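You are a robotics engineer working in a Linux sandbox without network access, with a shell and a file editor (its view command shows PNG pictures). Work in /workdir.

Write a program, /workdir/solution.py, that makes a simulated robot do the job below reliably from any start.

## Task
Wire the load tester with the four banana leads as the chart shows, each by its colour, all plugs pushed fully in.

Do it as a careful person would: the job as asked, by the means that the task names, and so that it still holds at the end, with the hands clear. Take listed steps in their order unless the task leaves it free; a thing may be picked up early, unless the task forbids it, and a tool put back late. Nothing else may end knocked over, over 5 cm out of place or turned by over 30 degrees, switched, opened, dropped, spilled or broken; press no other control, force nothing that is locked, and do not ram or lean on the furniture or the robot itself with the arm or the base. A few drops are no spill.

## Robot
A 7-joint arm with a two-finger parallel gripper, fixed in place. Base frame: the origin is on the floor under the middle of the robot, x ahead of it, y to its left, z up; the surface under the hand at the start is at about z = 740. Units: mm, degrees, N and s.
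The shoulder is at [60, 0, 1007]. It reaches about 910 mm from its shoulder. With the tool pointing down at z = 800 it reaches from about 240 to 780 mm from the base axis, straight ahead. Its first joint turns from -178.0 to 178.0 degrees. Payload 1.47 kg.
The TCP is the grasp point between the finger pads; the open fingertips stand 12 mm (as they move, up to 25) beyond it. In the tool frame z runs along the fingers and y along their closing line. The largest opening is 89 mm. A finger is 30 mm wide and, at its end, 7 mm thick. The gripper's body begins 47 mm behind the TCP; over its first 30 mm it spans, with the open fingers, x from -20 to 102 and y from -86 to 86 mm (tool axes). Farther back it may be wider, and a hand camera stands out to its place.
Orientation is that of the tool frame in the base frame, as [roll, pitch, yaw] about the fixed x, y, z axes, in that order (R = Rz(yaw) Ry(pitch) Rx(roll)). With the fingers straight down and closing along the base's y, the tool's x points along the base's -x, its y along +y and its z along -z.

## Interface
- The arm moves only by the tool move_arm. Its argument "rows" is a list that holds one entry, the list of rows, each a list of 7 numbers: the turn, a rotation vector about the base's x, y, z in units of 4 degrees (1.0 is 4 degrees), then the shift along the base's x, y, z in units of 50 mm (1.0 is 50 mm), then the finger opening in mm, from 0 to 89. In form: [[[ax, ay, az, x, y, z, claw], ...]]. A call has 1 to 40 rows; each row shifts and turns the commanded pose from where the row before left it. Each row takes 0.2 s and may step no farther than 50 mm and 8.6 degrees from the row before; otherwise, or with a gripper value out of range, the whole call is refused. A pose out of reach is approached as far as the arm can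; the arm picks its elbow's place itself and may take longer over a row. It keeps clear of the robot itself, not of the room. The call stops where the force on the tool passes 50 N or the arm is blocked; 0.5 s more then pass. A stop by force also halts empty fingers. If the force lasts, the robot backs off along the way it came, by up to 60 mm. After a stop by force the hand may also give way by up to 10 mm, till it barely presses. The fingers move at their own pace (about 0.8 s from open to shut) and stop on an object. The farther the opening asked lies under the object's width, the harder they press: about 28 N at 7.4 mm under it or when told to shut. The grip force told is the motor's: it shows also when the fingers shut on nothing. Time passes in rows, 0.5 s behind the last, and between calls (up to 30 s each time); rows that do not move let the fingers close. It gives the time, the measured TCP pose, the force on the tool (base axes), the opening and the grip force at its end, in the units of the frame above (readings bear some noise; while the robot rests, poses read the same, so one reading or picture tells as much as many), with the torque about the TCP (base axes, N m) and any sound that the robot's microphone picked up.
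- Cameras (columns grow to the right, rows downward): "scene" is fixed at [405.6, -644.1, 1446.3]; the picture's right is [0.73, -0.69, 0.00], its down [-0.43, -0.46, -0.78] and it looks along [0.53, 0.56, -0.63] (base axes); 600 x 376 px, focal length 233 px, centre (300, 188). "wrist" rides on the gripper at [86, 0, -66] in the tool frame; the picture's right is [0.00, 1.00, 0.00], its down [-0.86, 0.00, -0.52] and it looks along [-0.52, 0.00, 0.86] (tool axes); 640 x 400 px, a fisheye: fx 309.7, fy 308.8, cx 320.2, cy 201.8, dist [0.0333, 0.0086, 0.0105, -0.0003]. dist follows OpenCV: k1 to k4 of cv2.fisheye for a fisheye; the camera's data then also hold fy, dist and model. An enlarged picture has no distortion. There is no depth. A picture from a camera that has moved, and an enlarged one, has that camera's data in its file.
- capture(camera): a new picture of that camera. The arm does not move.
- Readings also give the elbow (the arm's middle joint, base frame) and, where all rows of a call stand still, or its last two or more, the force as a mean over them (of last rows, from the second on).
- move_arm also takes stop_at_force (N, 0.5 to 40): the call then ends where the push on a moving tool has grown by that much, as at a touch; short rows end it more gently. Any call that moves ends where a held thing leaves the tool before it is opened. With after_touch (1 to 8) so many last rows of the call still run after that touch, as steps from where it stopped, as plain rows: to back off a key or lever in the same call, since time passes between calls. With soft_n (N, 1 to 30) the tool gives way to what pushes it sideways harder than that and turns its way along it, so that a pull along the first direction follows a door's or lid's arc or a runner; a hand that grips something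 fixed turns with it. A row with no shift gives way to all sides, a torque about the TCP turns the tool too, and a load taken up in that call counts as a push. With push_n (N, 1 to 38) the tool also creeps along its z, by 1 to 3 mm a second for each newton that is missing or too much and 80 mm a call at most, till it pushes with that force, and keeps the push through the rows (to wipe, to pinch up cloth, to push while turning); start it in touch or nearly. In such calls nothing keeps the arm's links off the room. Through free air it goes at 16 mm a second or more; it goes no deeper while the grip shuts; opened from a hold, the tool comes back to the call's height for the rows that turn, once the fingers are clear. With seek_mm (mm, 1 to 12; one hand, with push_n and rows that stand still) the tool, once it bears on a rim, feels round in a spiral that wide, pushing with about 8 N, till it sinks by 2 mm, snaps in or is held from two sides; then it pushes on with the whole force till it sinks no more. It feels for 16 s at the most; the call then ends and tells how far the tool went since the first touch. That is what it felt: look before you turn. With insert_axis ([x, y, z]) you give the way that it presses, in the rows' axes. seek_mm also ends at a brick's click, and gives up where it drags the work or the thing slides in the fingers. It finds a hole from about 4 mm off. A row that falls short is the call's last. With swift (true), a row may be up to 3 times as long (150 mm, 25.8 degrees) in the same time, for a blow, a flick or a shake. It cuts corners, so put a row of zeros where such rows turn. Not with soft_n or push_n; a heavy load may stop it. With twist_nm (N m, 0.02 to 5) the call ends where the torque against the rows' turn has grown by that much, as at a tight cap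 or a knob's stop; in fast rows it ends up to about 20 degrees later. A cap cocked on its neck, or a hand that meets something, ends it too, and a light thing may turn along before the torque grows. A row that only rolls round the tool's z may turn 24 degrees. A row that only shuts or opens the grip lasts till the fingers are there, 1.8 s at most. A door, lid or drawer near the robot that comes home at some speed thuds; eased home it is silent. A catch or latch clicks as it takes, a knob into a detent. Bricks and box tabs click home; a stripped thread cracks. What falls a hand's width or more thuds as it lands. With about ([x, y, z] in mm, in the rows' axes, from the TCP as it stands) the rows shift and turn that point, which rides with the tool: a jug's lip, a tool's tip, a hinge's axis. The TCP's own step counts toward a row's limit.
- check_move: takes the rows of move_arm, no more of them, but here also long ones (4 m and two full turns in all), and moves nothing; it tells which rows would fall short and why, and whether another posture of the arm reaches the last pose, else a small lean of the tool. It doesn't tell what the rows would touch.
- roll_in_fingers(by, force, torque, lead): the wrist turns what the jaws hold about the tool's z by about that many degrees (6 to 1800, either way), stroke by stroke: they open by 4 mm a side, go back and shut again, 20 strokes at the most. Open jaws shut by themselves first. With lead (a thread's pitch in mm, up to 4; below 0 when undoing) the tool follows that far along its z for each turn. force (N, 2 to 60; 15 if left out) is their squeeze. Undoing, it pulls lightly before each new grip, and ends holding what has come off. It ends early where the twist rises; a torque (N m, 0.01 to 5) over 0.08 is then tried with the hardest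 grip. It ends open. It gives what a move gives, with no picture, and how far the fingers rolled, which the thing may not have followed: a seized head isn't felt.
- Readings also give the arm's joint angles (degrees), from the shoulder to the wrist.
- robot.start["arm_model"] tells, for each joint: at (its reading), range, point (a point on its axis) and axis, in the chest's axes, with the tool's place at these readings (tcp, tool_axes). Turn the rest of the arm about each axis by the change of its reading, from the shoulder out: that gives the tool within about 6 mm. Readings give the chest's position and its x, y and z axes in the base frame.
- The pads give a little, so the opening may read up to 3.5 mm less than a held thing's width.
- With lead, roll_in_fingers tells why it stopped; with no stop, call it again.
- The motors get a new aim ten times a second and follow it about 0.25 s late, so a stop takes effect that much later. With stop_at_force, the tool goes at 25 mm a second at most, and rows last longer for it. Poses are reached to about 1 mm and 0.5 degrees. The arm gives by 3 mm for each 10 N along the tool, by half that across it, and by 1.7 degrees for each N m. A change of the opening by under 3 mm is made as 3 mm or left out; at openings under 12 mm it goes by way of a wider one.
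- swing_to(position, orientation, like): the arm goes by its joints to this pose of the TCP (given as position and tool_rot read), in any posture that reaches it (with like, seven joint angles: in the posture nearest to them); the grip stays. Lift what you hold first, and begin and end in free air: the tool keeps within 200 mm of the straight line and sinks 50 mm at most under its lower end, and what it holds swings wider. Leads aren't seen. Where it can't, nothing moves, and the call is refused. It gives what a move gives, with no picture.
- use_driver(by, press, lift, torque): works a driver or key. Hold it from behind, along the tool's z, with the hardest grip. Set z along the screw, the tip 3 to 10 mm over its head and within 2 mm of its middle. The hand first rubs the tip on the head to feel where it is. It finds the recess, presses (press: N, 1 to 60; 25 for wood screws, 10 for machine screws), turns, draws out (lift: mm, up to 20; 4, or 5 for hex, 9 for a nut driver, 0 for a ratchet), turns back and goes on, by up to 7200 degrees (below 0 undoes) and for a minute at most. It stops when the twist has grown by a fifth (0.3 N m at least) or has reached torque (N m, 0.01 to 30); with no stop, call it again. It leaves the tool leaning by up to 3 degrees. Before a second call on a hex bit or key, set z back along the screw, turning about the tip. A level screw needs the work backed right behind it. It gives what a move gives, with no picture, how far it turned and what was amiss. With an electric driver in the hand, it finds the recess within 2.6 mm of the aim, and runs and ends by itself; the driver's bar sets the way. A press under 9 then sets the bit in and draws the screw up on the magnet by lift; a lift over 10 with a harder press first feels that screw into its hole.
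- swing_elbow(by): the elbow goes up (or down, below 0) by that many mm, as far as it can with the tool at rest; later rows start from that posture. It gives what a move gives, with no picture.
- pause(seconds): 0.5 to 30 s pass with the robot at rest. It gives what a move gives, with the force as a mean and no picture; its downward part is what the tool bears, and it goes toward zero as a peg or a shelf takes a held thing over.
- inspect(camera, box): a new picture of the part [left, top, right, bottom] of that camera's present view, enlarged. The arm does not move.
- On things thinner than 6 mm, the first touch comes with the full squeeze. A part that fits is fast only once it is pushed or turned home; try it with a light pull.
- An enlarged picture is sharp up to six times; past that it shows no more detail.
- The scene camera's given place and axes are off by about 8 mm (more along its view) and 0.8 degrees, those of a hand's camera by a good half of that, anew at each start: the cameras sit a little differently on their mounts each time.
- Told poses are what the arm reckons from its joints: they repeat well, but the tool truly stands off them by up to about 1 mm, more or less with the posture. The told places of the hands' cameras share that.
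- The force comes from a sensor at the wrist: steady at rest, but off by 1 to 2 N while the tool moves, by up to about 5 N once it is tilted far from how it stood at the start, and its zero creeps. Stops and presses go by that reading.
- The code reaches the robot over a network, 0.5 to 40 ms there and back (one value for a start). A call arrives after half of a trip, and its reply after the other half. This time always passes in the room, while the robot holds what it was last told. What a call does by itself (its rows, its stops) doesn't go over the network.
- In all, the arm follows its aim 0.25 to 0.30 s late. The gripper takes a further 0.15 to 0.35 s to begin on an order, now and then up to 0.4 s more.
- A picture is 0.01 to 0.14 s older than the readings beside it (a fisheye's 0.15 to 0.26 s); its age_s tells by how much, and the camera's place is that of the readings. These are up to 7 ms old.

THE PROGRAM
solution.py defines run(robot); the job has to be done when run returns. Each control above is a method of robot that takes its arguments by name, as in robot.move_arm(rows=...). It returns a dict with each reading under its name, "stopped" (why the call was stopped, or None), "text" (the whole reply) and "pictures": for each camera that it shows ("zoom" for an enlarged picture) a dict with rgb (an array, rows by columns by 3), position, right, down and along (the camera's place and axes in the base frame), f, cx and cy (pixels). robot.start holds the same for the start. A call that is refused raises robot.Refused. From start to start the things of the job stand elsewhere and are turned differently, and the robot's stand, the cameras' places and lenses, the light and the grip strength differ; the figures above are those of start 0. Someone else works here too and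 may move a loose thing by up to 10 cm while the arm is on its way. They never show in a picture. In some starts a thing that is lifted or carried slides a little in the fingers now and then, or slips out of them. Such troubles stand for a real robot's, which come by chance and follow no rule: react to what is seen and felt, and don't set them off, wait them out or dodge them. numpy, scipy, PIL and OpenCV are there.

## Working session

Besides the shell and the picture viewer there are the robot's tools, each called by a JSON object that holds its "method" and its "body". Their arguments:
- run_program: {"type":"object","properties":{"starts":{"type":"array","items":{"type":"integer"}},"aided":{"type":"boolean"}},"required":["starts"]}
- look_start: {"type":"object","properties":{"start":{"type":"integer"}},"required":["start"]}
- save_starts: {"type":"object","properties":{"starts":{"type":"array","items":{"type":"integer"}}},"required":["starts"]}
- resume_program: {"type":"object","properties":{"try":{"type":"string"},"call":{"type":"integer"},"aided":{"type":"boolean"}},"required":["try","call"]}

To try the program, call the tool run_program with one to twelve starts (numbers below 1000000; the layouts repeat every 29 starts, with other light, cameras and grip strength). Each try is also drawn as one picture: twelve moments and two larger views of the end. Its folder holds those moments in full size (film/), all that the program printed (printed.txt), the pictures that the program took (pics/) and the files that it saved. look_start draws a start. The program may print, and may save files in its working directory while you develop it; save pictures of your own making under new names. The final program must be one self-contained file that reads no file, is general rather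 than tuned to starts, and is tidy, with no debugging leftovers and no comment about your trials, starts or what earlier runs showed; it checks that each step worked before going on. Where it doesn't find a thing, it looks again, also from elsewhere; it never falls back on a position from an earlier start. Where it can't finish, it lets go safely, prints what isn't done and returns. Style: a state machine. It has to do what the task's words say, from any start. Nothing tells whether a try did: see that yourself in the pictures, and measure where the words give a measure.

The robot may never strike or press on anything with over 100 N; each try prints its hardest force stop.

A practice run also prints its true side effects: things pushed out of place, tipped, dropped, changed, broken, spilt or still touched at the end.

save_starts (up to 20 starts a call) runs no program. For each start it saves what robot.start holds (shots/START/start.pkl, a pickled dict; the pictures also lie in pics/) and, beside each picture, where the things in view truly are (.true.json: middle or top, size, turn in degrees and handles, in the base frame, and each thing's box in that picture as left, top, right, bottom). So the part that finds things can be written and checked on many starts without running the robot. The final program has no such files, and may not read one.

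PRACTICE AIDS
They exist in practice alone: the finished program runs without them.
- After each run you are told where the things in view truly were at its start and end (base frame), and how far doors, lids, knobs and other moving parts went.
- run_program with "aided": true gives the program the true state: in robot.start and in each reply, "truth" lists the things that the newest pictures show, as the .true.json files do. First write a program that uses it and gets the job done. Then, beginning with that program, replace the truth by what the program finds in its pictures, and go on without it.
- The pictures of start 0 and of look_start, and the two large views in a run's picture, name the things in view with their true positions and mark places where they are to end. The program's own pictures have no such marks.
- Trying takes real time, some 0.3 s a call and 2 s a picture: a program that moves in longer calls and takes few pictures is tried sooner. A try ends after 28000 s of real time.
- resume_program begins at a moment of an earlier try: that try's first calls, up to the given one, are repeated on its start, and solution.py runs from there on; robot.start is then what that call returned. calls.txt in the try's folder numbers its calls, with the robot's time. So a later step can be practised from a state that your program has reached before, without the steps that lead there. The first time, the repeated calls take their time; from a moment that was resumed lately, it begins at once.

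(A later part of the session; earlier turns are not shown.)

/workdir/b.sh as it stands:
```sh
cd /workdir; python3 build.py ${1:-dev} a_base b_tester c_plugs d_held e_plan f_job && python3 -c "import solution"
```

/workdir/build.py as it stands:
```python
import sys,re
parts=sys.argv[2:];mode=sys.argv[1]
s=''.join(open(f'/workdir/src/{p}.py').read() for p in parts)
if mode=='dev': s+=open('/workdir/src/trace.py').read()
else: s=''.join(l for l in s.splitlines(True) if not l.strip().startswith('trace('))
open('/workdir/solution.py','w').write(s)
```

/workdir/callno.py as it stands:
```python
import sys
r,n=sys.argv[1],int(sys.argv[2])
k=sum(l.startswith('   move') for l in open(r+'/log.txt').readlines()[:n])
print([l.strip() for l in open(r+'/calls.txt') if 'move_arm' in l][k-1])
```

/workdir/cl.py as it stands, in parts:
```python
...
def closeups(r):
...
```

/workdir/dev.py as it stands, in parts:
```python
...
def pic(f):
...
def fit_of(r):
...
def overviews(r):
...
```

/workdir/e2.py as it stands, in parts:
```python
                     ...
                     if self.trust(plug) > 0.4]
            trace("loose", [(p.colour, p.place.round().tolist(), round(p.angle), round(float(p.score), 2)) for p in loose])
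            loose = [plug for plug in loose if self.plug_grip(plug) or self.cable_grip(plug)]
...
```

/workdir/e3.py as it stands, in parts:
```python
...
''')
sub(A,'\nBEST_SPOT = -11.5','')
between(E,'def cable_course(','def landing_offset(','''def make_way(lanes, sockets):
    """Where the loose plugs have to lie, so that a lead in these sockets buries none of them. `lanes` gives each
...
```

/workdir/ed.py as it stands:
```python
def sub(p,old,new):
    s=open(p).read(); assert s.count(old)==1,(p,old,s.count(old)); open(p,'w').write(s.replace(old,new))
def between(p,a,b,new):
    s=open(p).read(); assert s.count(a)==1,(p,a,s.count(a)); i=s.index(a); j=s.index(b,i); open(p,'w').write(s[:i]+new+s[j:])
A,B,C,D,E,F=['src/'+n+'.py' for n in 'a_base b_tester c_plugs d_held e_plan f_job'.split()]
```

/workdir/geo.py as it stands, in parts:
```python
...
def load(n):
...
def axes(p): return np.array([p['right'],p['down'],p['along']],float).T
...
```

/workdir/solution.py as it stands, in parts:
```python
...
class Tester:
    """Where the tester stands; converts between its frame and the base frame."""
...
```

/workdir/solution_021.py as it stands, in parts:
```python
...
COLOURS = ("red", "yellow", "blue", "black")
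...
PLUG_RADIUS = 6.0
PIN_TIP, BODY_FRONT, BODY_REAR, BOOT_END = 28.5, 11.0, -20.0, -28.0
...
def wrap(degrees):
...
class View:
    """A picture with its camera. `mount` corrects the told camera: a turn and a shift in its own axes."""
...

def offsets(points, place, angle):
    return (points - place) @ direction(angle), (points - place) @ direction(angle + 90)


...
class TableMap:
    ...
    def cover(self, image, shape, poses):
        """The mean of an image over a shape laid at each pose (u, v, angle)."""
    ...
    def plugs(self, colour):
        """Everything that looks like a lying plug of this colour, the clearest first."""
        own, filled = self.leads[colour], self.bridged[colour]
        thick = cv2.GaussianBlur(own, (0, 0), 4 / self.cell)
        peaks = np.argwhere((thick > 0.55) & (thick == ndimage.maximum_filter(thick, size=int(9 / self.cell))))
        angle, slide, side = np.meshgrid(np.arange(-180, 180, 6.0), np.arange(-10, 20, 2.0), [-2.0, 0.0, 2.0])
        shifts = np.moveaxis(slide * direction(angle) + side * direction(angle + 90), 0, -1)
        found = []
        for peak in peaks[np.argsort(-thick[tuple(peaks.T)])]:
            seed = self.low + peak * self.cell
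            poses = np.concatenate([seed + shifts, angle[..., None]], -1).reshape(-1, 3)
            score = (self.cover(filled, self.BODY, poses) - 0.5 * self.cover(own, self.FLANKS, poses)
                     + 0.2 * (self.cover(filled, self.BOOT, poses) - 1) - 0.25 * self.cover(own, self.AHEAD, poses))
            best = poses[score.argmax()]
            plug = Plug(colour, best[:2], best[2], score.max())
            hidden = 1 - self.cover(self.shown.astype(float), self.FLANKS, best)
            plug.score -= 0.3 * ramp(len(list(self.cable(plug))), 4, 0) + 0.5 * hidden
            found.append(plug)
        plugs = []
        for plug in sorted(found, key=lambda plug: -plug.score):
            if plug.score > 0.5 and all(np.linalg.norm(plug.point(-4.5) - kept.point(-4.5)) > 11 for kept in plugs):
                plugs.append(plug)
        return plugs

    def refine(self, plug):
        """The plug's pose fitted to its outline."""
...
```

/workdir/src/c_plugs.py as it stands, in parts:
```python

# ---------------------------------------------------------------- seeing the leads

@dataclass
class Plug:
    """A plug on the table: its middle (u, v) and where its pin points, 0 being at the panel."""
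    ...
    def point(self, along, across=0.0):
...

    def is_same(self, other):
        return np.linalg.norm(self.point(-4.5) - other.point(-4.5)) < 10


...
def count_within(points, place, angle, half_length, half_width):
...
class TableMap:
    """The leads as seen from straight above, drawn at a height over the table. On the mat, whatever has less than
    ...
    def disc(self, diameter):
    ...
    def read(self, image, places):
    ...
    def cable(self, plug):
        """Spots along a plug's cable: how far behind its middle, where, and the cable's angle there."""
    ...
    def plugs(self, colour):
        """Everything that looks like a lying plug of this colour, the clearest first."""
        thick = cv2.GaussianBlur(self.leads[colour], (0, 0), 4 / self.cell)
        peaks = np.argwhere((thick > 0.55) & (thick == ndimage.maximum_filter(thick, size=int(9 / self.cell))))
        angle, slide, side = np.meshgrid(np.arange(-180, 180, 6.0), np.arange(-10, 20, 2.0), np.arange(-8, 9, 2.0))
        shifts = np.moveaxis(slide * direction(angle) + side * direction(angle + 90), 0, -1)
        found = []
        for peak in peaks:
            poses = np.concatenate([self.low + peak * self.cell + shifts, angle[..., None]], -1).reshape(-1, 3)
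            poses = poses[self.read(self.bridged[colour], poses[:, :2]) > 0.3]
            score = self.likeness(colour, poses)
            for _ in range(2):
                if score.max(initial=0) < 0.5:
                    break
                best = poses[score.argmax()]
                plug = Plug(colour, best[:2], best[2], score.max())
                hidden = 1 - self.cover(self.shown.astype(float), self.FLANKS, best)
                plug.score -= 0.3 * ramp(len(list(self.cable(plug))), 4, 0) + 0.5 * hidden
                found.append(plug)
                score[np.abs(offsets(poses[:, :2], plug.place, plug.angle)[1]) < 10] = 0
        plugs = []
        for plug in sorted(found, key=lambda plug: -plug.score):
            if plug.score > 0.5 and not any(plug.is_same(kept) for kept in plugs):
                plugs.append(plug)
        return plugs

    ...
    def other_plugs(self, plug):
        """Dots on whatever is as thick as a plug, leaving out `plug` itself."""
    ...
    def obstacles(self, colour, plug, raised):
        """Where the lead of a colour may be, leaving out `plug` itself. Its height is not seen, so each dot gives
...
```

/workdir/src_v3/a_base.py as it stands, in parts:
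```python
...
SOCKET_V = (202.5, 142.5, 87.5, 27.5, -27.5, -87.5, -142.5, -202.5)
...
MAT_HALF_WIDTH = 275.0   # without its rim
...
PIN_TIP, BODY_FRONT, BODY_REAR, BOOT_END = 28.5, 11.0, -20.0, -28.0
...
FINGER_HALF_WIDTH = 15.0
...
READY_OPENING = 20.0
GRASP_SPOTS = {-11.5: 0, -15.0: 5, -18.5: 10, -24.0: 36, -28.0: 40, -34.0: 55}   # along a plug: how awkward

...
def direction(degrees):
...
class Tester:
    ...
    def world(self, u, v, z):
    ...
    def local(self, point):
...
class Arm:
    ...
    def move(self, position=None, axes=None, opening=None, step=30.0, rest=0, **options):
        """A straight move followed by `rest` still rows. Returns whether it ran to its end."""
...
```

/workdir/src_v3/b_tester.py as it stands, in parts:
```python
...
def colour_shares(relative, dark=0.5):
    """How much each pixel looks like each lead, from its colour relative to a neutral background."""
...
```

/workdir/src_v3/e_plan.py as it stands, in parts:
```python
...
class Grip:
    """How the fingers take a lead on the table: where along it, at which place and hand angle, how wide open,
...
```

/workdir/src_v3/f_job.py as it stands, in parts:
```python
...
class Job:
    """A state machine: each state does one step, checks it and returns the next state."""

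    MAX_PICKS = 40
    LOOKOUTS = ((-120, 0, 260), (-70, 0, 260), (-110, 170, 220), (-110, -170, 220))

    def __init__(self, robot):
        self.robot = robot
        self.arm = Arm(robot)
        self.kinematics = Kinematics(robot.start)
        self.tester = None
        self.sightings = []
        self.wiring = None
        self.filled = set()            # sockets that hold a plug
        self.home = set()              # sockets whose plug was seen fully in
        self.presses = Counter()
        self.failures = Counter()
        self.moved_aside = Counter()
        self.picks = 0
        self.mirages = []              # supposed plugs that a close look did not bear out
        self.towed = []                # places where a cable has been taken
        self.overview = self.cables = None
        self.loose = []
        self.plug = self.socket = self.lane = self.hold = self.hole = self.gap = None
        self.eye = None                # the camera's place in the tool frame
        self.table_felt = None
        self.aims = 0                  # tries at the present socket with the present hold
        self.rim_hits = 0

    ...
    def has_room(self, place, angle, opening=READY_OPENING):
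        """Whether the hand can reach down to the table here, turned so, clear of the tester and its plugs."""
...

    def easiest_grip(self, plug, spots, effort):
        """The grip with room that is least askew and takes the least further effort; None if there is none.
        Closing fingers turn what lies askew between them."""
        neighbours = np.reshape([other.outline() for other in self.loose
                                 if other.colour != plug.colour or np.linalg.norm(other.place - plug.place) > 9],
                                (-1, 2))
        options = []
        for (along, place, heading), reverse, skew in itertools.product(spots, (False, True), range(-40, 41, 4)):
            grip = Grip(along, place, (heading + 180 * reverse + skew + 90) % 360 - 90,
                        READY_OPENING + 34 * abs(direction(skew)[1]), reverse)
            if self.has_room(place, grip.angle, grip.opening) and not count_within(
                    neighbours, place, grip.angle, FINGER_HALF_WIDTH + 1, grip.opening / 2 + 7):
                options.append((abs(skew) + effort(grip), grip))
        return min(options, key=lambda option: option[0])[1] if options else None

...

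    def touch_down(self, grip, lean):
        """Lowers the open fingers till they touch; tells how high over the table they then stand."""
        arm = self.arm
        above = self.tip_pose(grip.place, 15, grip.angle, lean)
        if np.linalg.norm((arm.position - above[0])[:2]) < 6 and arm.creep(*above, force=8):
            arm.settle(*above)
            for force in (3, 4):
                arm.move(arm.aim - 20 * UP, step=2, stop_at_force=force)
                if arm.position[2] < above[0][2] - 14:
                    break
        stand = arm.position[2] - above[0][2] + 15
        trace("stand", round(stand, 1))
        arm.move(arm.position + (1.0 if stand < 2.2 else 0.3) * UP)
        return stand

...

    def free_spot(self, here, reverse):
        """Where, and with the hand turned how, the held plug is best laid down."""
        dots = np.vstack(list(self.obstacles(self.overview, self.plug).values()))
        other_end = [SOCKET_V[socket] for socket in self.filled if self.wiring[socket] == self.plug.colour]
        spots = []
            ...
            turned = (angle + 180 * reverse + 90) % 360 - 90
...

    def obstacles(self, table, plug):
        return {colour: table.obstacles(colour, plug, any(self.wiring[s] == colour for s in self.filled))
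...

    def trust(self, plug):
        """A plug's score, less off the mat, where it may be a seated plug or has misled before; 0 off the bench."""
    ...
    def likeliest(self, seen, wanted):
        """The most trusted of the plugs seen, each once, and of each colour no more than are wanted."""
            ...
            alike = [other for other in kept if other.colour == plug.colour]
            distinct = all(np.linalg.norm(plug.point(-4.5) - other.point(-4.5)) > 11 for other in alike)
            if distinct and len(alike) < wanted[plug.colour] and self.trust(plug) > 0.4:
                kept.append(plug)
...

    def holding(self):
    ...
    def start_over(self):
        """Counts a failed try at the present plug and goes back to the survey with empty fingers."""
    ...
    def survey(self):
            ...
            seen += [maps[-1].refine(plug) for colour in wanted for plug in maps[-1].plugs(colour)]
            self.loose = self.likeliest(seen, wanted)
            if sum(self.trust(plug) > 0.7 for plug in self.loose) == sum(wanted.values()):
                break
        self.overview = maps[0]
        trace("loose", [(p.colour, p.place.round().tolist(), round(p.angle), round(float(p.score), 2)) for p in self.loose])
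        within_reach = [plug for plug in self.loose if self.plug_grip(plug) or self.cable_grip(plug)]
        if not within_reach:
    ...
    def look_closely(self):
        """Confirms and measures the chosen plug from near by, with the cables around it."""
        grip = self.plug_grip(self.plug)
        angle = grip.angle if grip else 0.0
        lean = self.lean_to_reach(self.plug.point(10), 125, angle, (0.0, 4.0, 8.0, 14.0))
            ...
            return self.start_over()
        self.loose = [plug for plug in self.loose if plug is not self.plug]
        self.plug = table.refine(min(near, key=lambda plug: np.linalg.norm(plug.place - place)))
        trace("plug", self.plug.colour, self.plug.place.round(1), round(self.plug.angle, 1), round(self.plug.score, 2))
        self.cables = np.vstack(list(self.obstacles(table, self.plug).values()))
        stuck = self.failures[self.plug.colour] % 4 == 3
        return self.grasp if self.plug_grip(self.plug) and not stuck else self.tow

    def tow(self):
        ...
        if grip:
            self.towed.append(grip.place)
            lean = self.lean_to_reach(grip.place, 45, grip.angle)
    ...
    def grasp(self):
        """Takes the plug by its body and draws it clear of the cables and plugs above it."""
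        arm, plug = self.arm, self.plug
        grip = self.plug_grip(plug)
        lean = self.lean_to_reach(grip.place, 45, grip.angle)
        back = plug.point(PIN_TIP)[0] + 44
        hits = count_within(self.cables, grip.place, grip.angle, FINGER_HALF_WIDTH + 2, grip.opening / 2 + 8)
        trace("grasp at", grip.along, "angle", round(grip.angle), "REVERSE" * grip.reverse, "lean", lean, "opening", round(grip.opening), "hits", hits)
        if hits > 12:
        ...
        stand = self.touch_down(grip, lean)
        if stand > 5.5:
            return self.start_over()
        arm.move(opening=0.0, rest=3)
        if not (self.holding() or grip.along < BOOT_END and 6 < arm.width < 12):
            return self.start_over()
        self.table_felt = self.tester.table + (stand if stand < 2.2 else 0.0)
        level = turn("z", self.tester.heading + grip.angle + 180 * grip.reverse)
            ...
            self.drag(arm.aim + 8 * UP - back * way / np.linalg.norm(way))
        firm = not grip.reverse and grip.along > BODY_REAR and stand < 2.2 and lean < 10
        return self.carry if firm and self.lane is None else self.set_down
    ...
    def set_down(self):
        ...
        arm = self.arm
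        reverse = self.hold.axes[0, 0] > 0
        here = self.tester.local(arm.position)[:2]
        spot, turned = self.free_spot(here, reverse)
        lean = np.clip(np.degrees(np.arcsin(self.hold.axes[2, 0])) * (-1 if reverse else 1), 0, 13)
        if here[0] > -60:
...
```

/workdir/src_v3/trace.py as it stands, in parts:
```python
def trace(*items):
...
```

View /workdir/v/x.png

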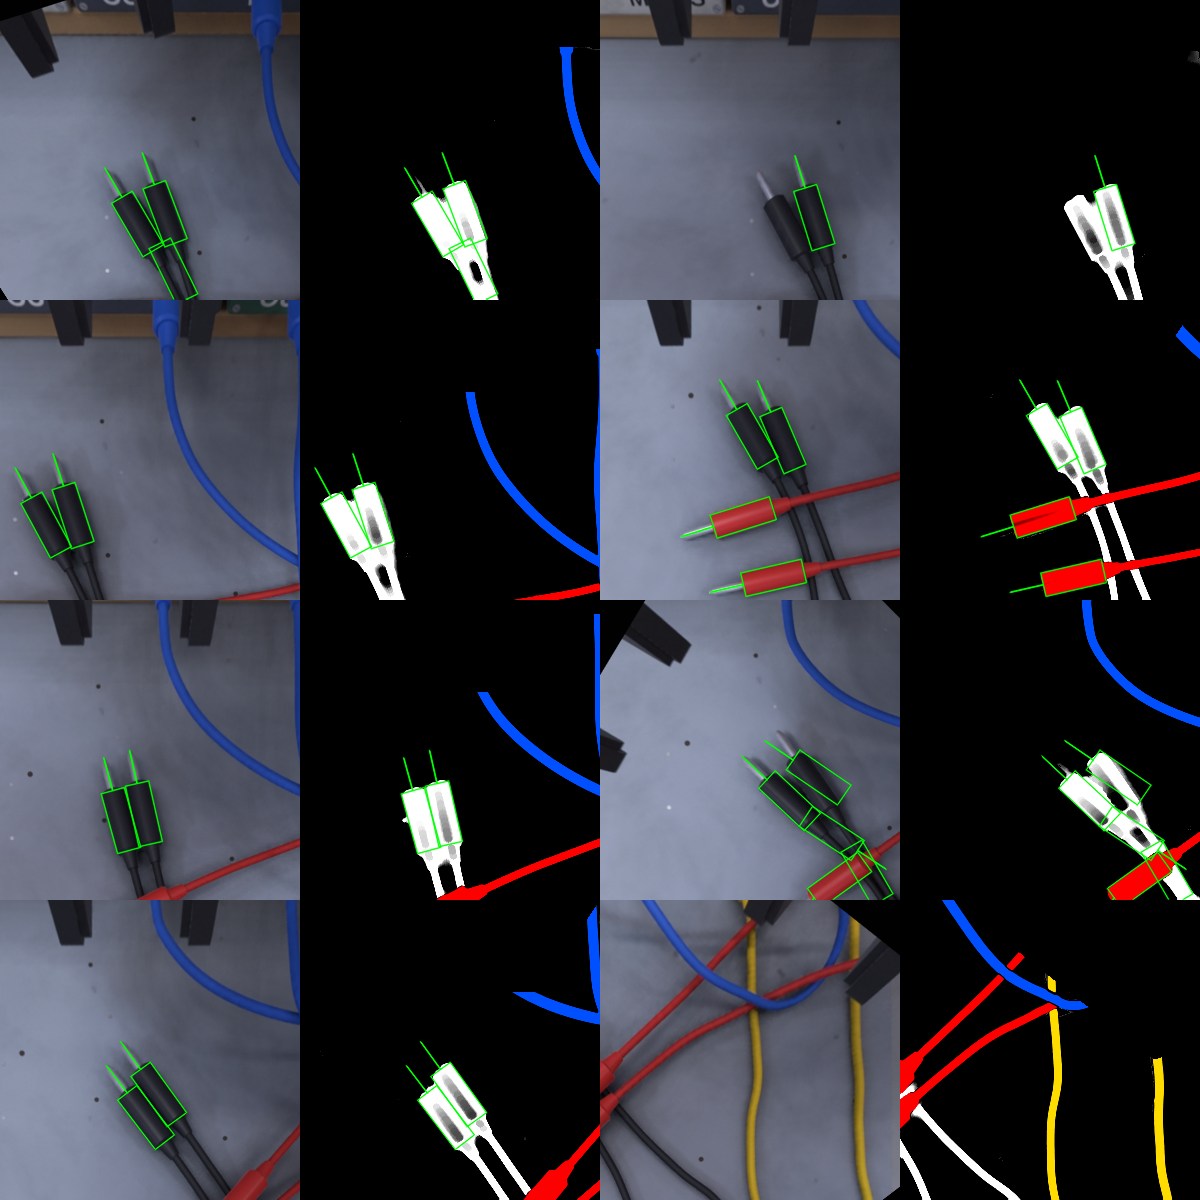

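```bash
cd /workdir && cat > t17.py <<'E'
from cl import *
t,C=closeups('runs/021_start13')
for k,pl,an in ((9,(-92,-26),29),(26,(-117,-81),37),(0,(-78,-58),-1)):
    f,v,place=C[k];m=TableMap(v,t,place-75,place+75,0.5)
    p=Plug('black',np.array(pl,float),an,1)
    mat=np.median(m.rgb[m.shown],axis=0)
    light=np.where(m.shown,(m.rgb/mat).mean(2),1).astype(np.float32)
    pts=np.array([p.point(-8,a) for a in range(-30,20,2)])
    print(k,mat,(100*m.read(light,pts)).round().astype(int))
    small=cv2.resize(light,None,fx=.125,fy=.125,interpolation=cv2.INTER_AREA)
    for pc,sz in ((65,11),(75,11),(70,15),(80,13)):
        a=cv2.resize(ndimage.percentile_filter(small,pc,size=sz),light.shape[::-1]);print(pc,sz,(100*m.read(a,pts[::4])).round())
E
python3 t17.py
```

```text
9 [ 98.21973 102.      119.96875] [70 72 69 67 62 30 24 33 42 33 22 18 18 22 31 47 40 33 47 69 78 84 91 96
 98]
65 11 [ 77.  73.  69.  67.  78.  98. 101.]
75 11 [ 80.  77.  73.  73.  91. 101. 102.]
70 15 [ 79.  78.  81.  85.  96. 100. 102.]
80 13 [ 85.  81.  82.  86.  99. 102. 103.]
26 [ 96.96875  97.44824 117.87842] [ 89  90  92  93  90  85  62  27  35  57  48  34  15  27  36  58  55  45
  44  90 102 111 119 123 126]
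65 11 [ 88.  88.  87.  85. 102. 124. 133.]
75 11 [ 90.  90.  89.  92. 116. 130. 135.]
70 15 [ 89.  91.  93. 102. 122. 131. 136.]
80 13 [ 92.  93.  95. 106. 127. 134. 139.]
0 [ 92.       95.875   111.96875] [100 101 101 103 103  99  98  97  95  94  91  81  61  26  30  38  42  35
  45  96 107 113 122 125 129]
65 11 [ 97.  97.  97. 102. 111. 128. 134.]
75 11 [ 99.  99. 100. 105. 122. 132. 136.]
70 15 [ 95.  97. 102. 107. 125. 132. 136.]
80 13 [ 99. 100. 104. 113. 129. 134. 138.]
```

```bash
cd /workdir && cat > p2.py <<'E'
from ed import *
between(C,'''        shares = colour_shares(self.rgb / mat''','''        self.leads = {colour''','''        relative = self.rgb / mat / np.clip(light, 0.4, 1.5)[..., None]
        shares = colour_shares(relative, np.where(np.abs(v) < MAT_HALF_WIDTH, dark, 0.5))
        gloss = colour_shares(relative, 0.74)["black"]   # counts where it lies between black edges
        shares["black"] = np.minimum(gloss, cv2.morphologyEx(shares["black"], cv2.MORPH_CLOSE, self.disc(7.0)))
''')
E
python3 p2.py; sh b.sh; python3 cl.py runs/021_start13 7 9 10 13 16 20 26 0
```

```text
50
7 /245 [('black', [-93.0, -25.0], 30, 0.73), ('black', [-87.0, -39.0], 21, 0.72), ('black', [-123.0, -48.0], -171, 0.61)]
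9 /271 [('black', [-87.0, -41.0], 18, 0.72), ('black', [-92.0, -26.0], 28, 0.71), ('black', [-120.0, -47.0], -174, 0.64)]
10 /274 [('black', [-92.0, -26.0], 28, 0.72), ('black', [-87.0, -40.0], 19, 0.72), ('black', [-122.0, -48.0], -173, 0.62)]
13 /359 [('red', [-152.0, -42.0], 107, 0.96), ('red', [-182.0, -57.0], 103, 0.93), ('black', [-106.0, -49.0], 30, 0.88), ('black', [-108.0, -65.0], 24, 0.86)]
16 /438 [('black', [-103.0, -78.0], 13, 0.71), ('black', [-107.0, -67.0], 15, 0.64)]
20 /548 [('red', [-159.0, -96.0], 126, 0.68), ('black', [-114.0, -71.0], 47, 0.89), ('black', [-104.0, -84.0], 35, 0.8), ('black', [-136.0, -100.0], -131, 0.71), ('black', [-157.0, -116.0], -149, 0.62)]
26 /650 [('black', [-105.0, -87.0], 36, 0.87), ('black', [-117.0, -80.0], 37, 0.71)]
0 /021 [('black', [-80.0, -109.0], -2, 0.85), ('black', [-78.0, -58.0], -1, 0.85)]
```

View /workdir/v/x.png

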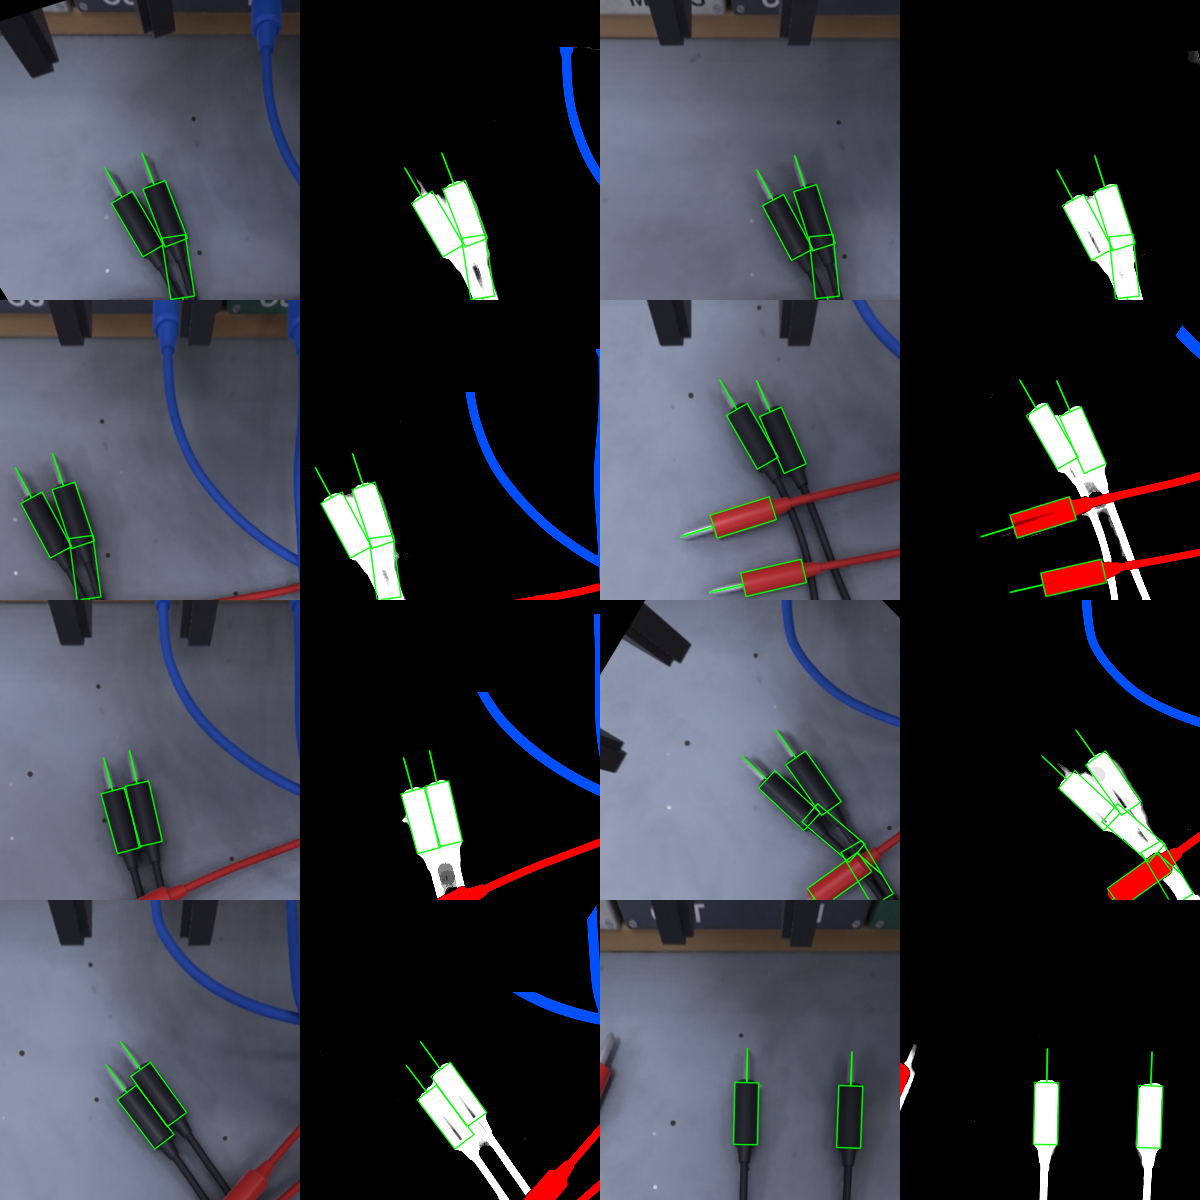

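```bash
cd /workdir && cat > p3.py <<'E'
from ed import *
between(C,'''    def is_same(self, other):''','''def offsets(''','''    def overlaps(self, other):
        spine = np.linspace(BOOT_END, BODY_FRONT, 14)[:, None]
        return np.linalg.norm(self.point(spine)[:, None] - other.point(spine), axis=2).min() < PLUG_RADIUS


''')
sub(C,'plug.is_same(kept)','plug.overlaps(kept)')
sub(C,'- 0.25 * self.cover(own, self.AHEAD, poses))','- 0.35 * self.cover(own, self.AHEAD, poses))')
E
python3 p3.py; sh b.sh; cat > t18.py <<'E'
from cl import *
import solution_021 as old, solution as new
def det(M,*a,**k):
    m=M.TableMap(*a,**k);return m,[m.refine(p) for c in COLOURS for p in m.plugs(c) if p.place[0]>-280 and abs(p.place[1])<300]
def S(p): return '%s(%.0f,%.0f)%.0f:%.2f'%(p.colour[:3],*p.place,p.angle,p.score)
def cmp(tag,A,B,lo):
    out=[]
    for p in A:
        q=[q for q in B if q.colour==p.colour and np.linalg.norm(q.place-p.place)<2 and abs(wrap(q.angle-p.angle))<4]
        if p.score>lo and (not q or q[0].score<p.score-.08): out.append('-'+S(p)+('>%.2f'%q[0].score if q else ''))
    for q in B:
        p=[p for p in A if q.colour==p.colour and np.linalg.norm(q.place-p.place)<2 and abs(wrap(q.angle-p.angle))<4]
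        if q.score>lo and not p: out.append('+'+S(q))
    if out: print(tag,' '.join(out))
T=[0,0];n=0
for r in sys.argv[1:]:
    t,mount=fit_of(r)
    for k,f in enumerate(overviews(r)[:16]):
        v=View(pic(f),mount);D=[]
        for i,M in enumerate((old,new)):
            t0=time.time();D.append(det(M,v,t,(-400,-400),(30,400),1.0,dark=.6)[1]);T[i]+=time.time()-t0
        cmp('%s ov%d'%(r[5:],k),*D,.68);n+=1
    for k,(f,v,place) in enumerate(closeups(r)[1][:16]):
        place=place-[20,0];D=[[p for p in det(M,v,t,place-75,place+75,.5)[1] if np.linalg.norm(p.place-place)<35] for M in (old,new)]
        cmp('%s cl%d'%(r[5:],k),*D,.58)
print(T,n)
E
(python3 t18.py runs/021_start{1,11,12,14} > v/a.txt & python3 t18.py runs/021_start{15,18,39} runs/020_start{3,5} > v/b.txt; wait); cat v/a.txt v/b.txt
```

```text
021_start1 cl6 +bla(-71,-8)18:0.72
021_start14 cl7 +bla(-83,-8)10:0.86
[19.955626249313354, 24.45344567298889] 46
021_start39 ov0 +bla(-115,-49)0:0.82
021_start39 ov3 +bla(-90,-59)14:0.94
021_start39 ov4 -yel(-126,-217)-19:0.90 -bla(-115,-47)0:0.76 +yel(-126,-224)-23:0.92
021_start39 ov5 -bla(-94,-56)-21:0.77 +bla(-94,-60)20:0.86
021_start39 ov6 -bla(-94,-57)-5:0.81 +bla(-102,-59)-36:0.91
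021_start39 ov7 -bla(-115,-50)-1:0.75 +bla(-94,-57)-23:0.82
021_start39 ov8 -bla(-115,-49)-1:0.87 -bla(-98,-59)-32:0.73 +bla(-98,-62)25:0.93
021_start39 ov9 -bla(-115,-49)-1:0.88
021_start39 ov11 -yel(-125,-222)-37:0.88 -bla(-115,-47)-0:0.84 +yel(-126,-217)-19:0.91
021_start39 ov12 -bla(-115,-49)2:0.85
021_start39 ov13 -bla(-115,-49)-0:0.89
021_start39 ov15 -yel(-125,-223)-38:0.89 -yel(-97,-185)-14:0.83 +yel(-97,-190)-16:0.92 +yel(-126,-224)-24:0.91 +bla(-98,-63)22:0.88
021_start39 cl6 -bla(-95,-57)-26:0.69 +bla(-96,-62)25:0.92
021_start39 cl7 -bla(-96,-57)-25:0.66 +bla(-96,-62)25:0.92
021_start39 cl8 -bla(-114,-50)-1:0.81 -bla(-95,-57)-26:0.70 +bla(-96,-61)24:0.92
020_start3 ov13 +bla(-197,145)-145:0.69
[28.255616426467896, 34.25247883796692] 64
```

```bash
cd /workdir && python3 sm.py runs/021_start39; python3 cl.py runs/021_start39 3 4 5 6 7 8 9 10
```

```text
--- 021_start39
yel(-130,-188)-20° s0.2 SET DOWN -140 -220 0 aside 
yel(-96,-138)-28° s-0.0 SET DOWN -110 -185 0 aside 
blu(-87,178)-18° o27 s-0.2 h[-1.0 0.6 -0]0.86 f0.3 snap >5 home 17.1 21 
blu(-79,115)36° s-0.1 h[-0.3 0.6 -1]0.88 f0.9 snap >6 home 17.0 20 
red(-102,63)-30° o27 s-0.3 h[-0.8 0.6 -0]0.88 f1.2 snap >1 home 16.9 20 
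red(-127,11)-43° o32 s-0.3 h[-0.4 0.2 0]0.77 f0.7 snap >2 home 17.1 22 
bla(-114,-50)-1° sw(0,0) s8.7 FAILED black 20.1 
bla(-114,-50)-1° sw(12,20) s8.9 FAILED black 20.1 
bla(-114,-49)-0° @-28.0 s0.1 SET DOWN -140 -25 0 
bla(-112,-24)3° s-0.0 h[-0.9 0.3 0]0.86 f1.7 snap >0 home 16.9 22 
bla(-95,-63)-61° o38 s-1.0 h[0.4 0.5 0]0.88 f1.2 snap >4 home 17.2 20 
yel(-97,-189)-17° s-0.1 h[0.1 0.5 1]0.85 f1.5 snap >3 home 17.1 21 
yel(-127,-225)-49° o22 s-0.1 h[-0.6 0.4 1]0.9 f-0.2 snap >7 home 17.1 21 
seats 0:0.0/-0.75 1:-0.25/0.25 2:0.75/-0.25 3:0.0/0.75 4:0.25/-0.25 5:-0.5/0.75 6:1.5/0.25 7:0.5/1.0
13
3 /126 [('blue', [-79.0, 115.0], 36, 0.93)]
4 /176 [('red', [-102.0, 63.0], -31, 0.78)]
5 /235 [('red', [-127.0, 11.0], -43, 0.85), ('black', [-95.0, -58.0], -34, 0.86)]
6 /288 [('black', [-96.0, -61.0], 25, 0.84), ('black', [-114.0, -50.0], 0, 0.65)]
7 /317 [('black', [-96.0, -62.0], 25, 0.85), ('black', [-114.0, -50.0], 1, 0.68)]
8 /336 [('black', [-96.0, -61.0], 24, 0.85)]
9 /355 [('black', [-96.0, -62.0], 21, 0.92), ('black', [-112.0, -24.0], 2, 0.78)]
10 /401 [('blue', [-123.0, -133.0], -162, 0.55), ('black', [-95.0, -63.0], -61, 1.0)]
```

View /workdir/v/x.png

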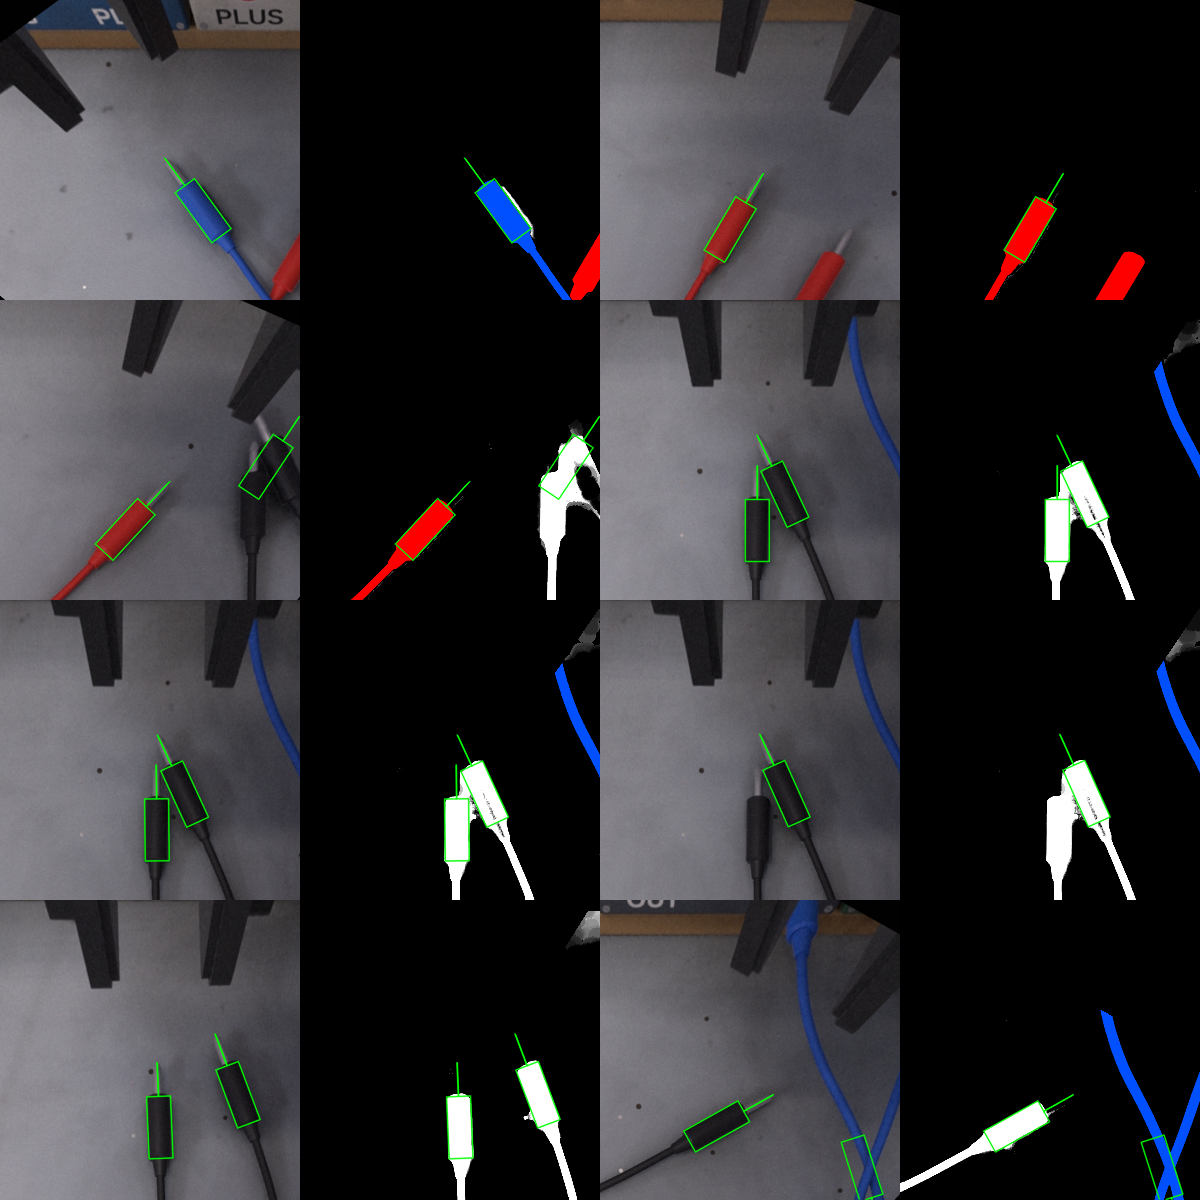

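```bash
cd /workdir && cat > p4.py <<'E'
from ed import *
between(A,'GRASP_SPOTS = ','\n\n\n# ------','''# Where along a plug the fingers may take it, and how awkward that is. Only the first three do for plugging it in.
GRASP_SPOTS = {-11.5: 0, -15.0: 5, -18.5: 10, -24.0: 36, -28.0: 40, -34.0: 55, -44.0: 80,
               -3.0: 38, 5.0: 42, 13.0: 50, 21.0: 58, 30.0: 66}
BEST_SPOT = -11.5''')
sub(F,'''        self.towed = []                # places where a cable has been taken
        self.overview = self.cables = None
        self.loose = []
        self.plug = self.socket = self.lane = self.hold = self.hole = self.gap = None
''','''        self.tried = []                # places where a grip has not done the job
        self.overview = self.cables = None
        self.plug = self.grip = self.socket = self.lane = self.hold = self.hole = self.gap = None
''')
between(F,'''    def easiest_grip(self''','''    def touch_down(''','''    def easiest_grip(self, spots, neighbours, effort):
        """The grip with room that is least askew and takes the least further effort; None if there is none.
        Closing fingers turn what lies askew between them."""
        def cost(option):
            skew, grip = option
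            return abs(skew) + effort(grip) + 30 * sum(np.linalg.norm(grip.place - place) < 12 for place in self.tried)

        options = [(skew, Grip(along, place, (heading + 180 * reverse + skew + 90) % 360 - 90,
                               READY_OPENING + 34 * abs(direction(skew)[1]), reverse))
                   for (along, place, heading), reverse, skew in itertools.product(spots, (False, True), SKEWS)]
        for _, grip in sorted(options, key=cost):
            if self.has_room(grip.place, grip.angle, grip.opening) and not count_within(
                    neighbours, grip.place, grip.angle, FINGER_HALF_WIDTH + 1, grip.opening / 2 + 7):
                return grip
        return None

    def plug_grip(self, plug, table):
        """A grip on a plug, off its axis if that keeps a finger off its neighbour."""
        def effort(grip):
            aside = abs(offsets(grip.place, plug.place, plug.angle)[1])
            return 36 * grip.reverse + GRASP_SPOTS[grip.along] + 3.5 * aside

        spots = [(along, plug.point(along, across), plug.angle) for along in GRASP_SPOTS for across in (0, -3.5, 3.5)]
        return self.easiest_grip(spots, table.other_plugs(plug), effort)

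    def cable_grip(self, plug):
        """A grip on a plug's cable where no other cable lies under the fingers."""
        spots = list(self.overview.cable(plug)) if self.trust(plug) > 0.6 else []
        dots = np.vstack(list(self.obstacles(self.overview, plug).values()))
        for _, place, _ in spots:
            dots = dots[np.linalg.norm(dots - place, axis=1) > 8]

        def effort(grip):
            hits = count_within(dots, grip.place, grip.angle, FINGER_HALF_WIDTH + 2, grip.opening / 2 + 9)
            return 12 * np.log1p(hits) - 0.3 * grip.along + 0.1 * abs(grip.angle) + max(0.0, -200 - grip.place[0])

        return self.easiest_grip(spots, self.overview.other_plugs(plug), effort)

''')
sub(A,'BEST_SPOT = -11.5','BEST_SPOT = -11.5\nSKEWS = range(-40, 41, 4)   # of the hand against what it takes')
between(F,'''    def free_spot(self''','''    def obstacles(self, table''','''    def free_spot(self, here):
        """Where, and with the hand turned how, the held plug is best laid down."""
        dots = np.vstack(list(self.obstacles(self.overview, self.plug).values()))
        neighbours = self.overview.other_plugs(self.plug)
        other_end = [SOCKET_V[socket] for socket in self.filled if self.wiring[socket] == self.plug.colour]
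        spots = []
        for u, v, angle in itertools.product(range(-170, -79, 15), range(-275, 276, 5), (0, 20, -12)):
            turned = (angle + 180 * self.grip.reverse + 90) % 360 - 90
            spot = np.array([u, v], float)
            hand = spot + (self.grip.along - BEST_SPOT) * direction(angle)
            if np.linalg.norm(hand - here) < 260 and self.has_room(hand, turned) and self.has_room(spot, angle):
                cost = 0.4 * np.linalg.norm(hand - here) + abs(angle)
                cost += 25 * np.log1p(count_within(dots, spot + 8 * direction(angle), angle, 32, 21))
                cost += 150 * bool(count_within(neighbours, spot + 8 * direction(angle), angle, 32, 19))
                cost += max(0.0, np.linalg.norm(self.tester.world(u, v, 0.0)) - 720)
                cost += sum(np.interp(abs(v - end), [30, 70, 260, 320], [60, 0, 0, 200]) for end in other_end)
                cost += 0.0 if self.lane is None else 8 * abs(v - self.lane)
                spots.append((cost, *hand, turned))
        _, u, v, turned = min(spots, default=(0, min(here[0], -90), here[1], 175 * self.grip.reverse))
        trace("SET DOWN", round(u), round(v), turned, "" if self.lane is None else "aside")
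        return np.array([u, v]), turned

''')
sub(F,'''            distinct = all(np.linalg.norm(plug.point(-4.5) - other.point(-4.5)) > 11 for other in alike)
            if distinct and len(alike) < wanted[plug.colour] and self.trust(plug) > 0.4:''','''            if len(alike) < wanted[plug.colour] and self.trust(plug) > 0.4 and not any(map(plug.overlaps, alike)):''')
sub(F,'''            self.loose = self.likeliest(seen, wanted)
            if sum(self.trust(plug) > 0.7 for plug in self.loose) ==''','''            loose = self.likeliest(seen, wanted)
            if sum(self.trust(plug) > 0.7 for plug in loose) ==''')
sub(F,'for p in self.loose])','for p in loose])')
sub(F,'''[plug for plug in self.loose if self.plug_grip(plug) or self.cable_grip(plug)]''','''[plug for plug in loose if self.plug_grip(plug, self.overview) or self.cable_grip(plug)]''')
sub(F,'''        grip = self.plug_grip(self.plug)
        angle = grip.angle''','''        grip = self.plug_grip(self.plug, self.overview)
        angle = grip.angle''')
sub(F,'''        self.loose = [plug for plug in self.loose if plug is not self.plug]
''','')
sub(F,'''        stuck = self.failures[self.plug.colour] % 4 == 3
        return self.grasp if self.plug_grip(self.plug) and not stuck else self.tow''','''        self.grip = self.plug_grip(self.plug, table)
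        stuck = self.failures[self.plug.colour] % 4 == 3
        return self.grasp if self.grip and not stuck else self.tow''')
sub(F,'self.towed.append(grip.place)','self.tried.append(grip.place)')
sub(F,'''        arm, plug = self.arm, self.plug
        grip = self.plug_grip(plug)
''','''        arm, plug, grip = self.arm, self.plug, self.grip
''')
sub(F,'''        if stand > 5.5:
            return self.start_over()
        arm.move(opening=0.0, rest=3)
        if not (self.holding() or grip.along < BOOT_END and 6 < arm.width < 12):
            return self.start_over()
''','''        if stand < 5.5:
            arm.move(opening=0.0, rest=3)
        if not (self.holding() or abs(grip.along) > -BOOT_END and 1.5 < arm.width < 12):
            self.tried.append(grip.place)
            return self.start_over()
''')
sub(F,'grip.along > BODY_REAR and stand < 2.2','BODY_REAR < grip.along <= BEST_SPOT and stand < 2.2')
sub(F,'''        reverse = self.hold.axes[0, 0] > 0
        here = self.tester.local(arm.position)[:2]
        spot, turned = self.free_spot(here, reverse)
        lean = np.clip(np.degrees(np.arcsin(self.hold.axes[2, 0])) * (-1 if reverse else 1), 0, 13)''','''        here = self.tester.local(arm.position)[:2]
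        spot, turned = self.free_spot(here)
        lean = np.clip(np.degrees(np.arcsin(self.hold.axes[2, 0])) * (-1 if self.grip.reverse else 1), 0, 13)''')
sub(F,'"hits", hits)','"hits", hits, "aside", round(offsets(grip.place, plug.place, plug.angle)[1], 1))')
sub(F,'MAX_PICKS = 40','MAX_PICKS = 50')
E
python3 p4.py; sh b.sh; python3 lint.py; cat > t19.py <<'E'
from cl import *
import re
for r in sys.argv[1:]:
    t,C=closeups(r);st=int(r.split('start')[1])
    class R: start=pickle.load(open('shots/%d/start.pkl'%(st%29),'rb'))
    j=Job(R);j.tester=t;out=[]
    for k,(f,v,place) in enumerate(C[:30]):
        place=place-[20,0];m=TableMap(v,t,place-75,place+75,.5)
        P=[m.refine(p) for c in COLOURS for p in m.plugs(c) if np.linalg.norm(p.place-place)<25 and p.score>.58]
        for p in P:
            t0=time.time();g=j.plug_grip(p,m)
            a=g and round(offsets(g.place,p.place,p.angle)[1],1)
            if not g or g.along!=-11.5 or a: out.append('%d:%s(%.0f,%.0f)%.0f %s'%(k,p.colour[:3],*p.place,p.angle,g and '@%s/%s sk%.0f'%(g.along,a,g.angle-p.angle)))
    print(r,'%.2f'%(time.time()-t0),' | '.join(out))
E
python3 t19.py runs/021_start{1,11,12,13,14,15,18,39} runs/020_start{3,5,6,16}
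```

```text
long lines: []
runs/021_start1 0.02 
runs/021_start11 0.15 
runs/021_start12 0.02 
runs/021_start13 0.32 4:red(-80,39)50 @-11.5/3.5 sk0 | 4:red(-63,13)17 @5.0/0.0 sk0 | 5:red(-87,10)34 @21.0/-0.0 sk0 | 5:red(-113,16)62 @-34.0/-0.0 sk0 | 6:red(-127,-0)73 @13.0/-0.0 sk0 | 6:red(-151,2)86 @5.0/3.5 sk0 | 7:bla(-93,-25)30 @30.0/0.0 sk0 | 7:bla(-87,-39)21 @30.0/0.0 sk0 | 8:bla(-92,-25)28 @30.0/0.0 sk0 | 9:bla(-92,-26)28 @30.0/-0.0 sk0 | 11:bla(-94,-31)20 @5.0/-0.0 sk0 | 13:red(-152,-42)107 @-3.0/0.0 sk0 | 14:bla(-103,-62)23 @21.0/0.0 sk4 | 14:bla(-104,-77)13 @30.0/-0.0 sk-8 | 15:bla(-104,-78)13 @30.0/0.0 sk0 | 15:bla(-107,-66)15 @30.0/-0.0 sk0 | 16:bla(-107,-67)15 @30.0/0.0 sk0 | 16:bla(-103,-78)13 @30.0/-0.0 sk0 | 17:red(-183,-59)105 @-11.5/3.5 sk0 | 17:red(-156,-74)118 @-44.0/-0.0 sk0 | 18:bla(-113,-68)40 @30.0/0.0 sk0 | 19:red(-179,-86)112 @21.0/-0.0 sk0 | 19:red(-156,-88)125 @-44.0/0.0 sk0 | 19:bla(-166,-108)29 @-28.0/-0.0 sk0 | 20:bla(-114,-71)47 @30.0/0.0 sk0 | 22:bla(-106,-87)38 @30.0/0.0 sk0 | 22:bla(-117,-80)38 @30.0/-0.0 sk16 | 23:red(-196,-117)132 @5.0/-0.0 sk8 | 26:bla(-105,-87)36 @30.0/-0.0 sk0 | 26:bla(-117,-80)37 @30.0/-0.0 sk20
runs/021_start14 0.10 7:bla(-83,-8)10 @-18.5/0.0 sk0
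runs/021_start15 0.11 
runs/021_start18 0.02 
runs/021_start39 0.11 6:bla(-96,-62)25 @21.0/0.0 sk0 | 7:bla(-96,-62)25 @21.0/-0.0 sk0 | 8:bla(-96,-61)24 @21.0/0.0 sk0
runs/020_start3 0.02 7:red(-79,42)17 @-11.5/3.5 sk0 | 8:red(-82,8)-12 @-28.0/-0.0 sk0 | 8:bla(-68,-6)-3 @13.0/0.0 sk-4
runs/020_start5 0.02 
runs/020_start6 0.10 
runs/020_start16 0.22 7:bla(-70,-9)16 @-18.5/0.0 sk0
```

```bash
cd /workdir && cat build.py src/trace.py; grep -l "resum" *.py src*/*.py; ls runs | tr '\n' ' '; head -c 700 src/x_shape.py
```

```text
import sys,re
parts=sys.argv[2:];mode=sys.argv[1]
s=''.join(open(f'/workdir/src/{p}.py').read() for p in parts)
if mode=='dev': s+=open('/workdir/src/trace.py').read()
else: s=''.join(l for l in s.splitlines(True) if not l.strip().startswith('trace('))
open('/workdir/solution.py','w').write(s)


def trace(*items):
    with open("log.txt", "a") as log:
        print(*items, file=log)
002_start1 004_start0 005_start0 006_start0 007_start0 008_start0 009_start0 010_start0 011_start0 012_start0 012_start11 012_start4 013_start0 014_start2 014_start4 014_start7 015_start0 016_start2 016_start5 016_start8 017_start10 017_start17 017_start5 017_start9 018_start17 019_start16 019_start17 019_start3 019_start5 020_start16 020_start3 020_start5 020_start6 021_start1 021_start11 021_start12 021_start13 021_start14 021_start15 021_start18 021_start39 

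def run(robot):
    arm = Arm(robot)
    kin = Kinematics(robot.start)
    cam = View(robot.start["pictures"]["scene"], on_hand=False)
    position = np.array([480.0, -330.0, 1130.0])
    ray = position - 50 * UP * -1 - cam.place
    ray /= np.linalg.norm(ray)
    for name, openings in (("front", (0, 20, 36)), ("side", (20,))):
        heading = np.degrees(np.arctan2(-ray[1], -ray[0]))
        axes = hand_axes(heading, np.degrees(np.arcsin(-ray[2])))
        if name == "side":
            axes = axes @ turn("z", -90)
        joints, miss = kin.posture(position, axes)
        robot.swing_to(position=position.tolist(), orientation=Rotation.from_matrix(axes).as_euler("xyz", degrees=True).toli
```

```bash
cd /workdir && cat > rs.py <<'E'
"""rs.py RUN LOGLINE [maxpicks]: dev build that goes on from a survey of an earlier try"""
import subprocess,sys
subprocess.run(['sh','b.sh'])
from dev import *
r,n=sys.argv[1],int(sys.argv[2]);t,mount=fit_of(r);L=open(r+'/log.txt').readlines()[:n]
st=int(r.split('start')[1]);s=pickle.load(open('shots/%d/start.pkl'%(st%29),'rb'))
filled={int(l.split()[1]) for l in L if l.startswith('OUTCOME') and l.split()[2]!='rim'}
open('solution.py','a').write('''

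def run(robot):
    robot.start.setdefault("arm_model", %r)
    robot.start.setdefault("chest position", %r)
    job = Job(robot)
    job.tester = Tester(*%r)
    job.arm.mount = np.array(%r)
    job.wiring = ["black", "red", "red", "yellow", "black", "blue", "blue", "yellow"]
    job.filled = %r or set()
    job.MAX_PICKS = %d
    trace("FIT", %r, job.arm.mount.tolist())
    job.find_tester = job.survey
    job.run()
'''%(json.loads(json.dumps(s['arm_model'],default=lambda a:a.tolist())),list(map(float,s['chest position'])),[*map(float,t.origin[:2]),t.heading,t.table],mount.tolist(),filled,int(sys.argv[3]) if len(sys.argv)>3 else 50,[*map(float,t.origin[:2]),t.heading,t.table]))
print(filled,L[-1][:60]);subprocess.run(['python3','callno.py',r,str(n)])
E
grep -n "^loose" runs/021_start13/log.txt | cut -c1-8 | tr '\n' ' '; python3 rs.py runs/021_start13 330 24
```

```text
46:loose 72:loose 95:loose 168:loos 242:loos 268:loos 298:loos 330:loos 359:loos 393:loos 426:loos 456:loos 485:loos 519:loos 549:loos 580:loos 608:loos 643:loos 675:loos 705:loos 737:loos 770:loos 787:loos 816:loos 835:loos 864:loos 902:loos 935:loos 967:loos 1001:loo 1035:loo 1073:loo 1111:loo 1149:loo 1189:loo 1229:loo 1267:loo 1307:loo 1397:loo 1414:loo 206 335.5 s move_arm
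{5, 6} loose [('yellow', [-48.0, -259.0], 2, 1.0), ('yellow', [-49.
```

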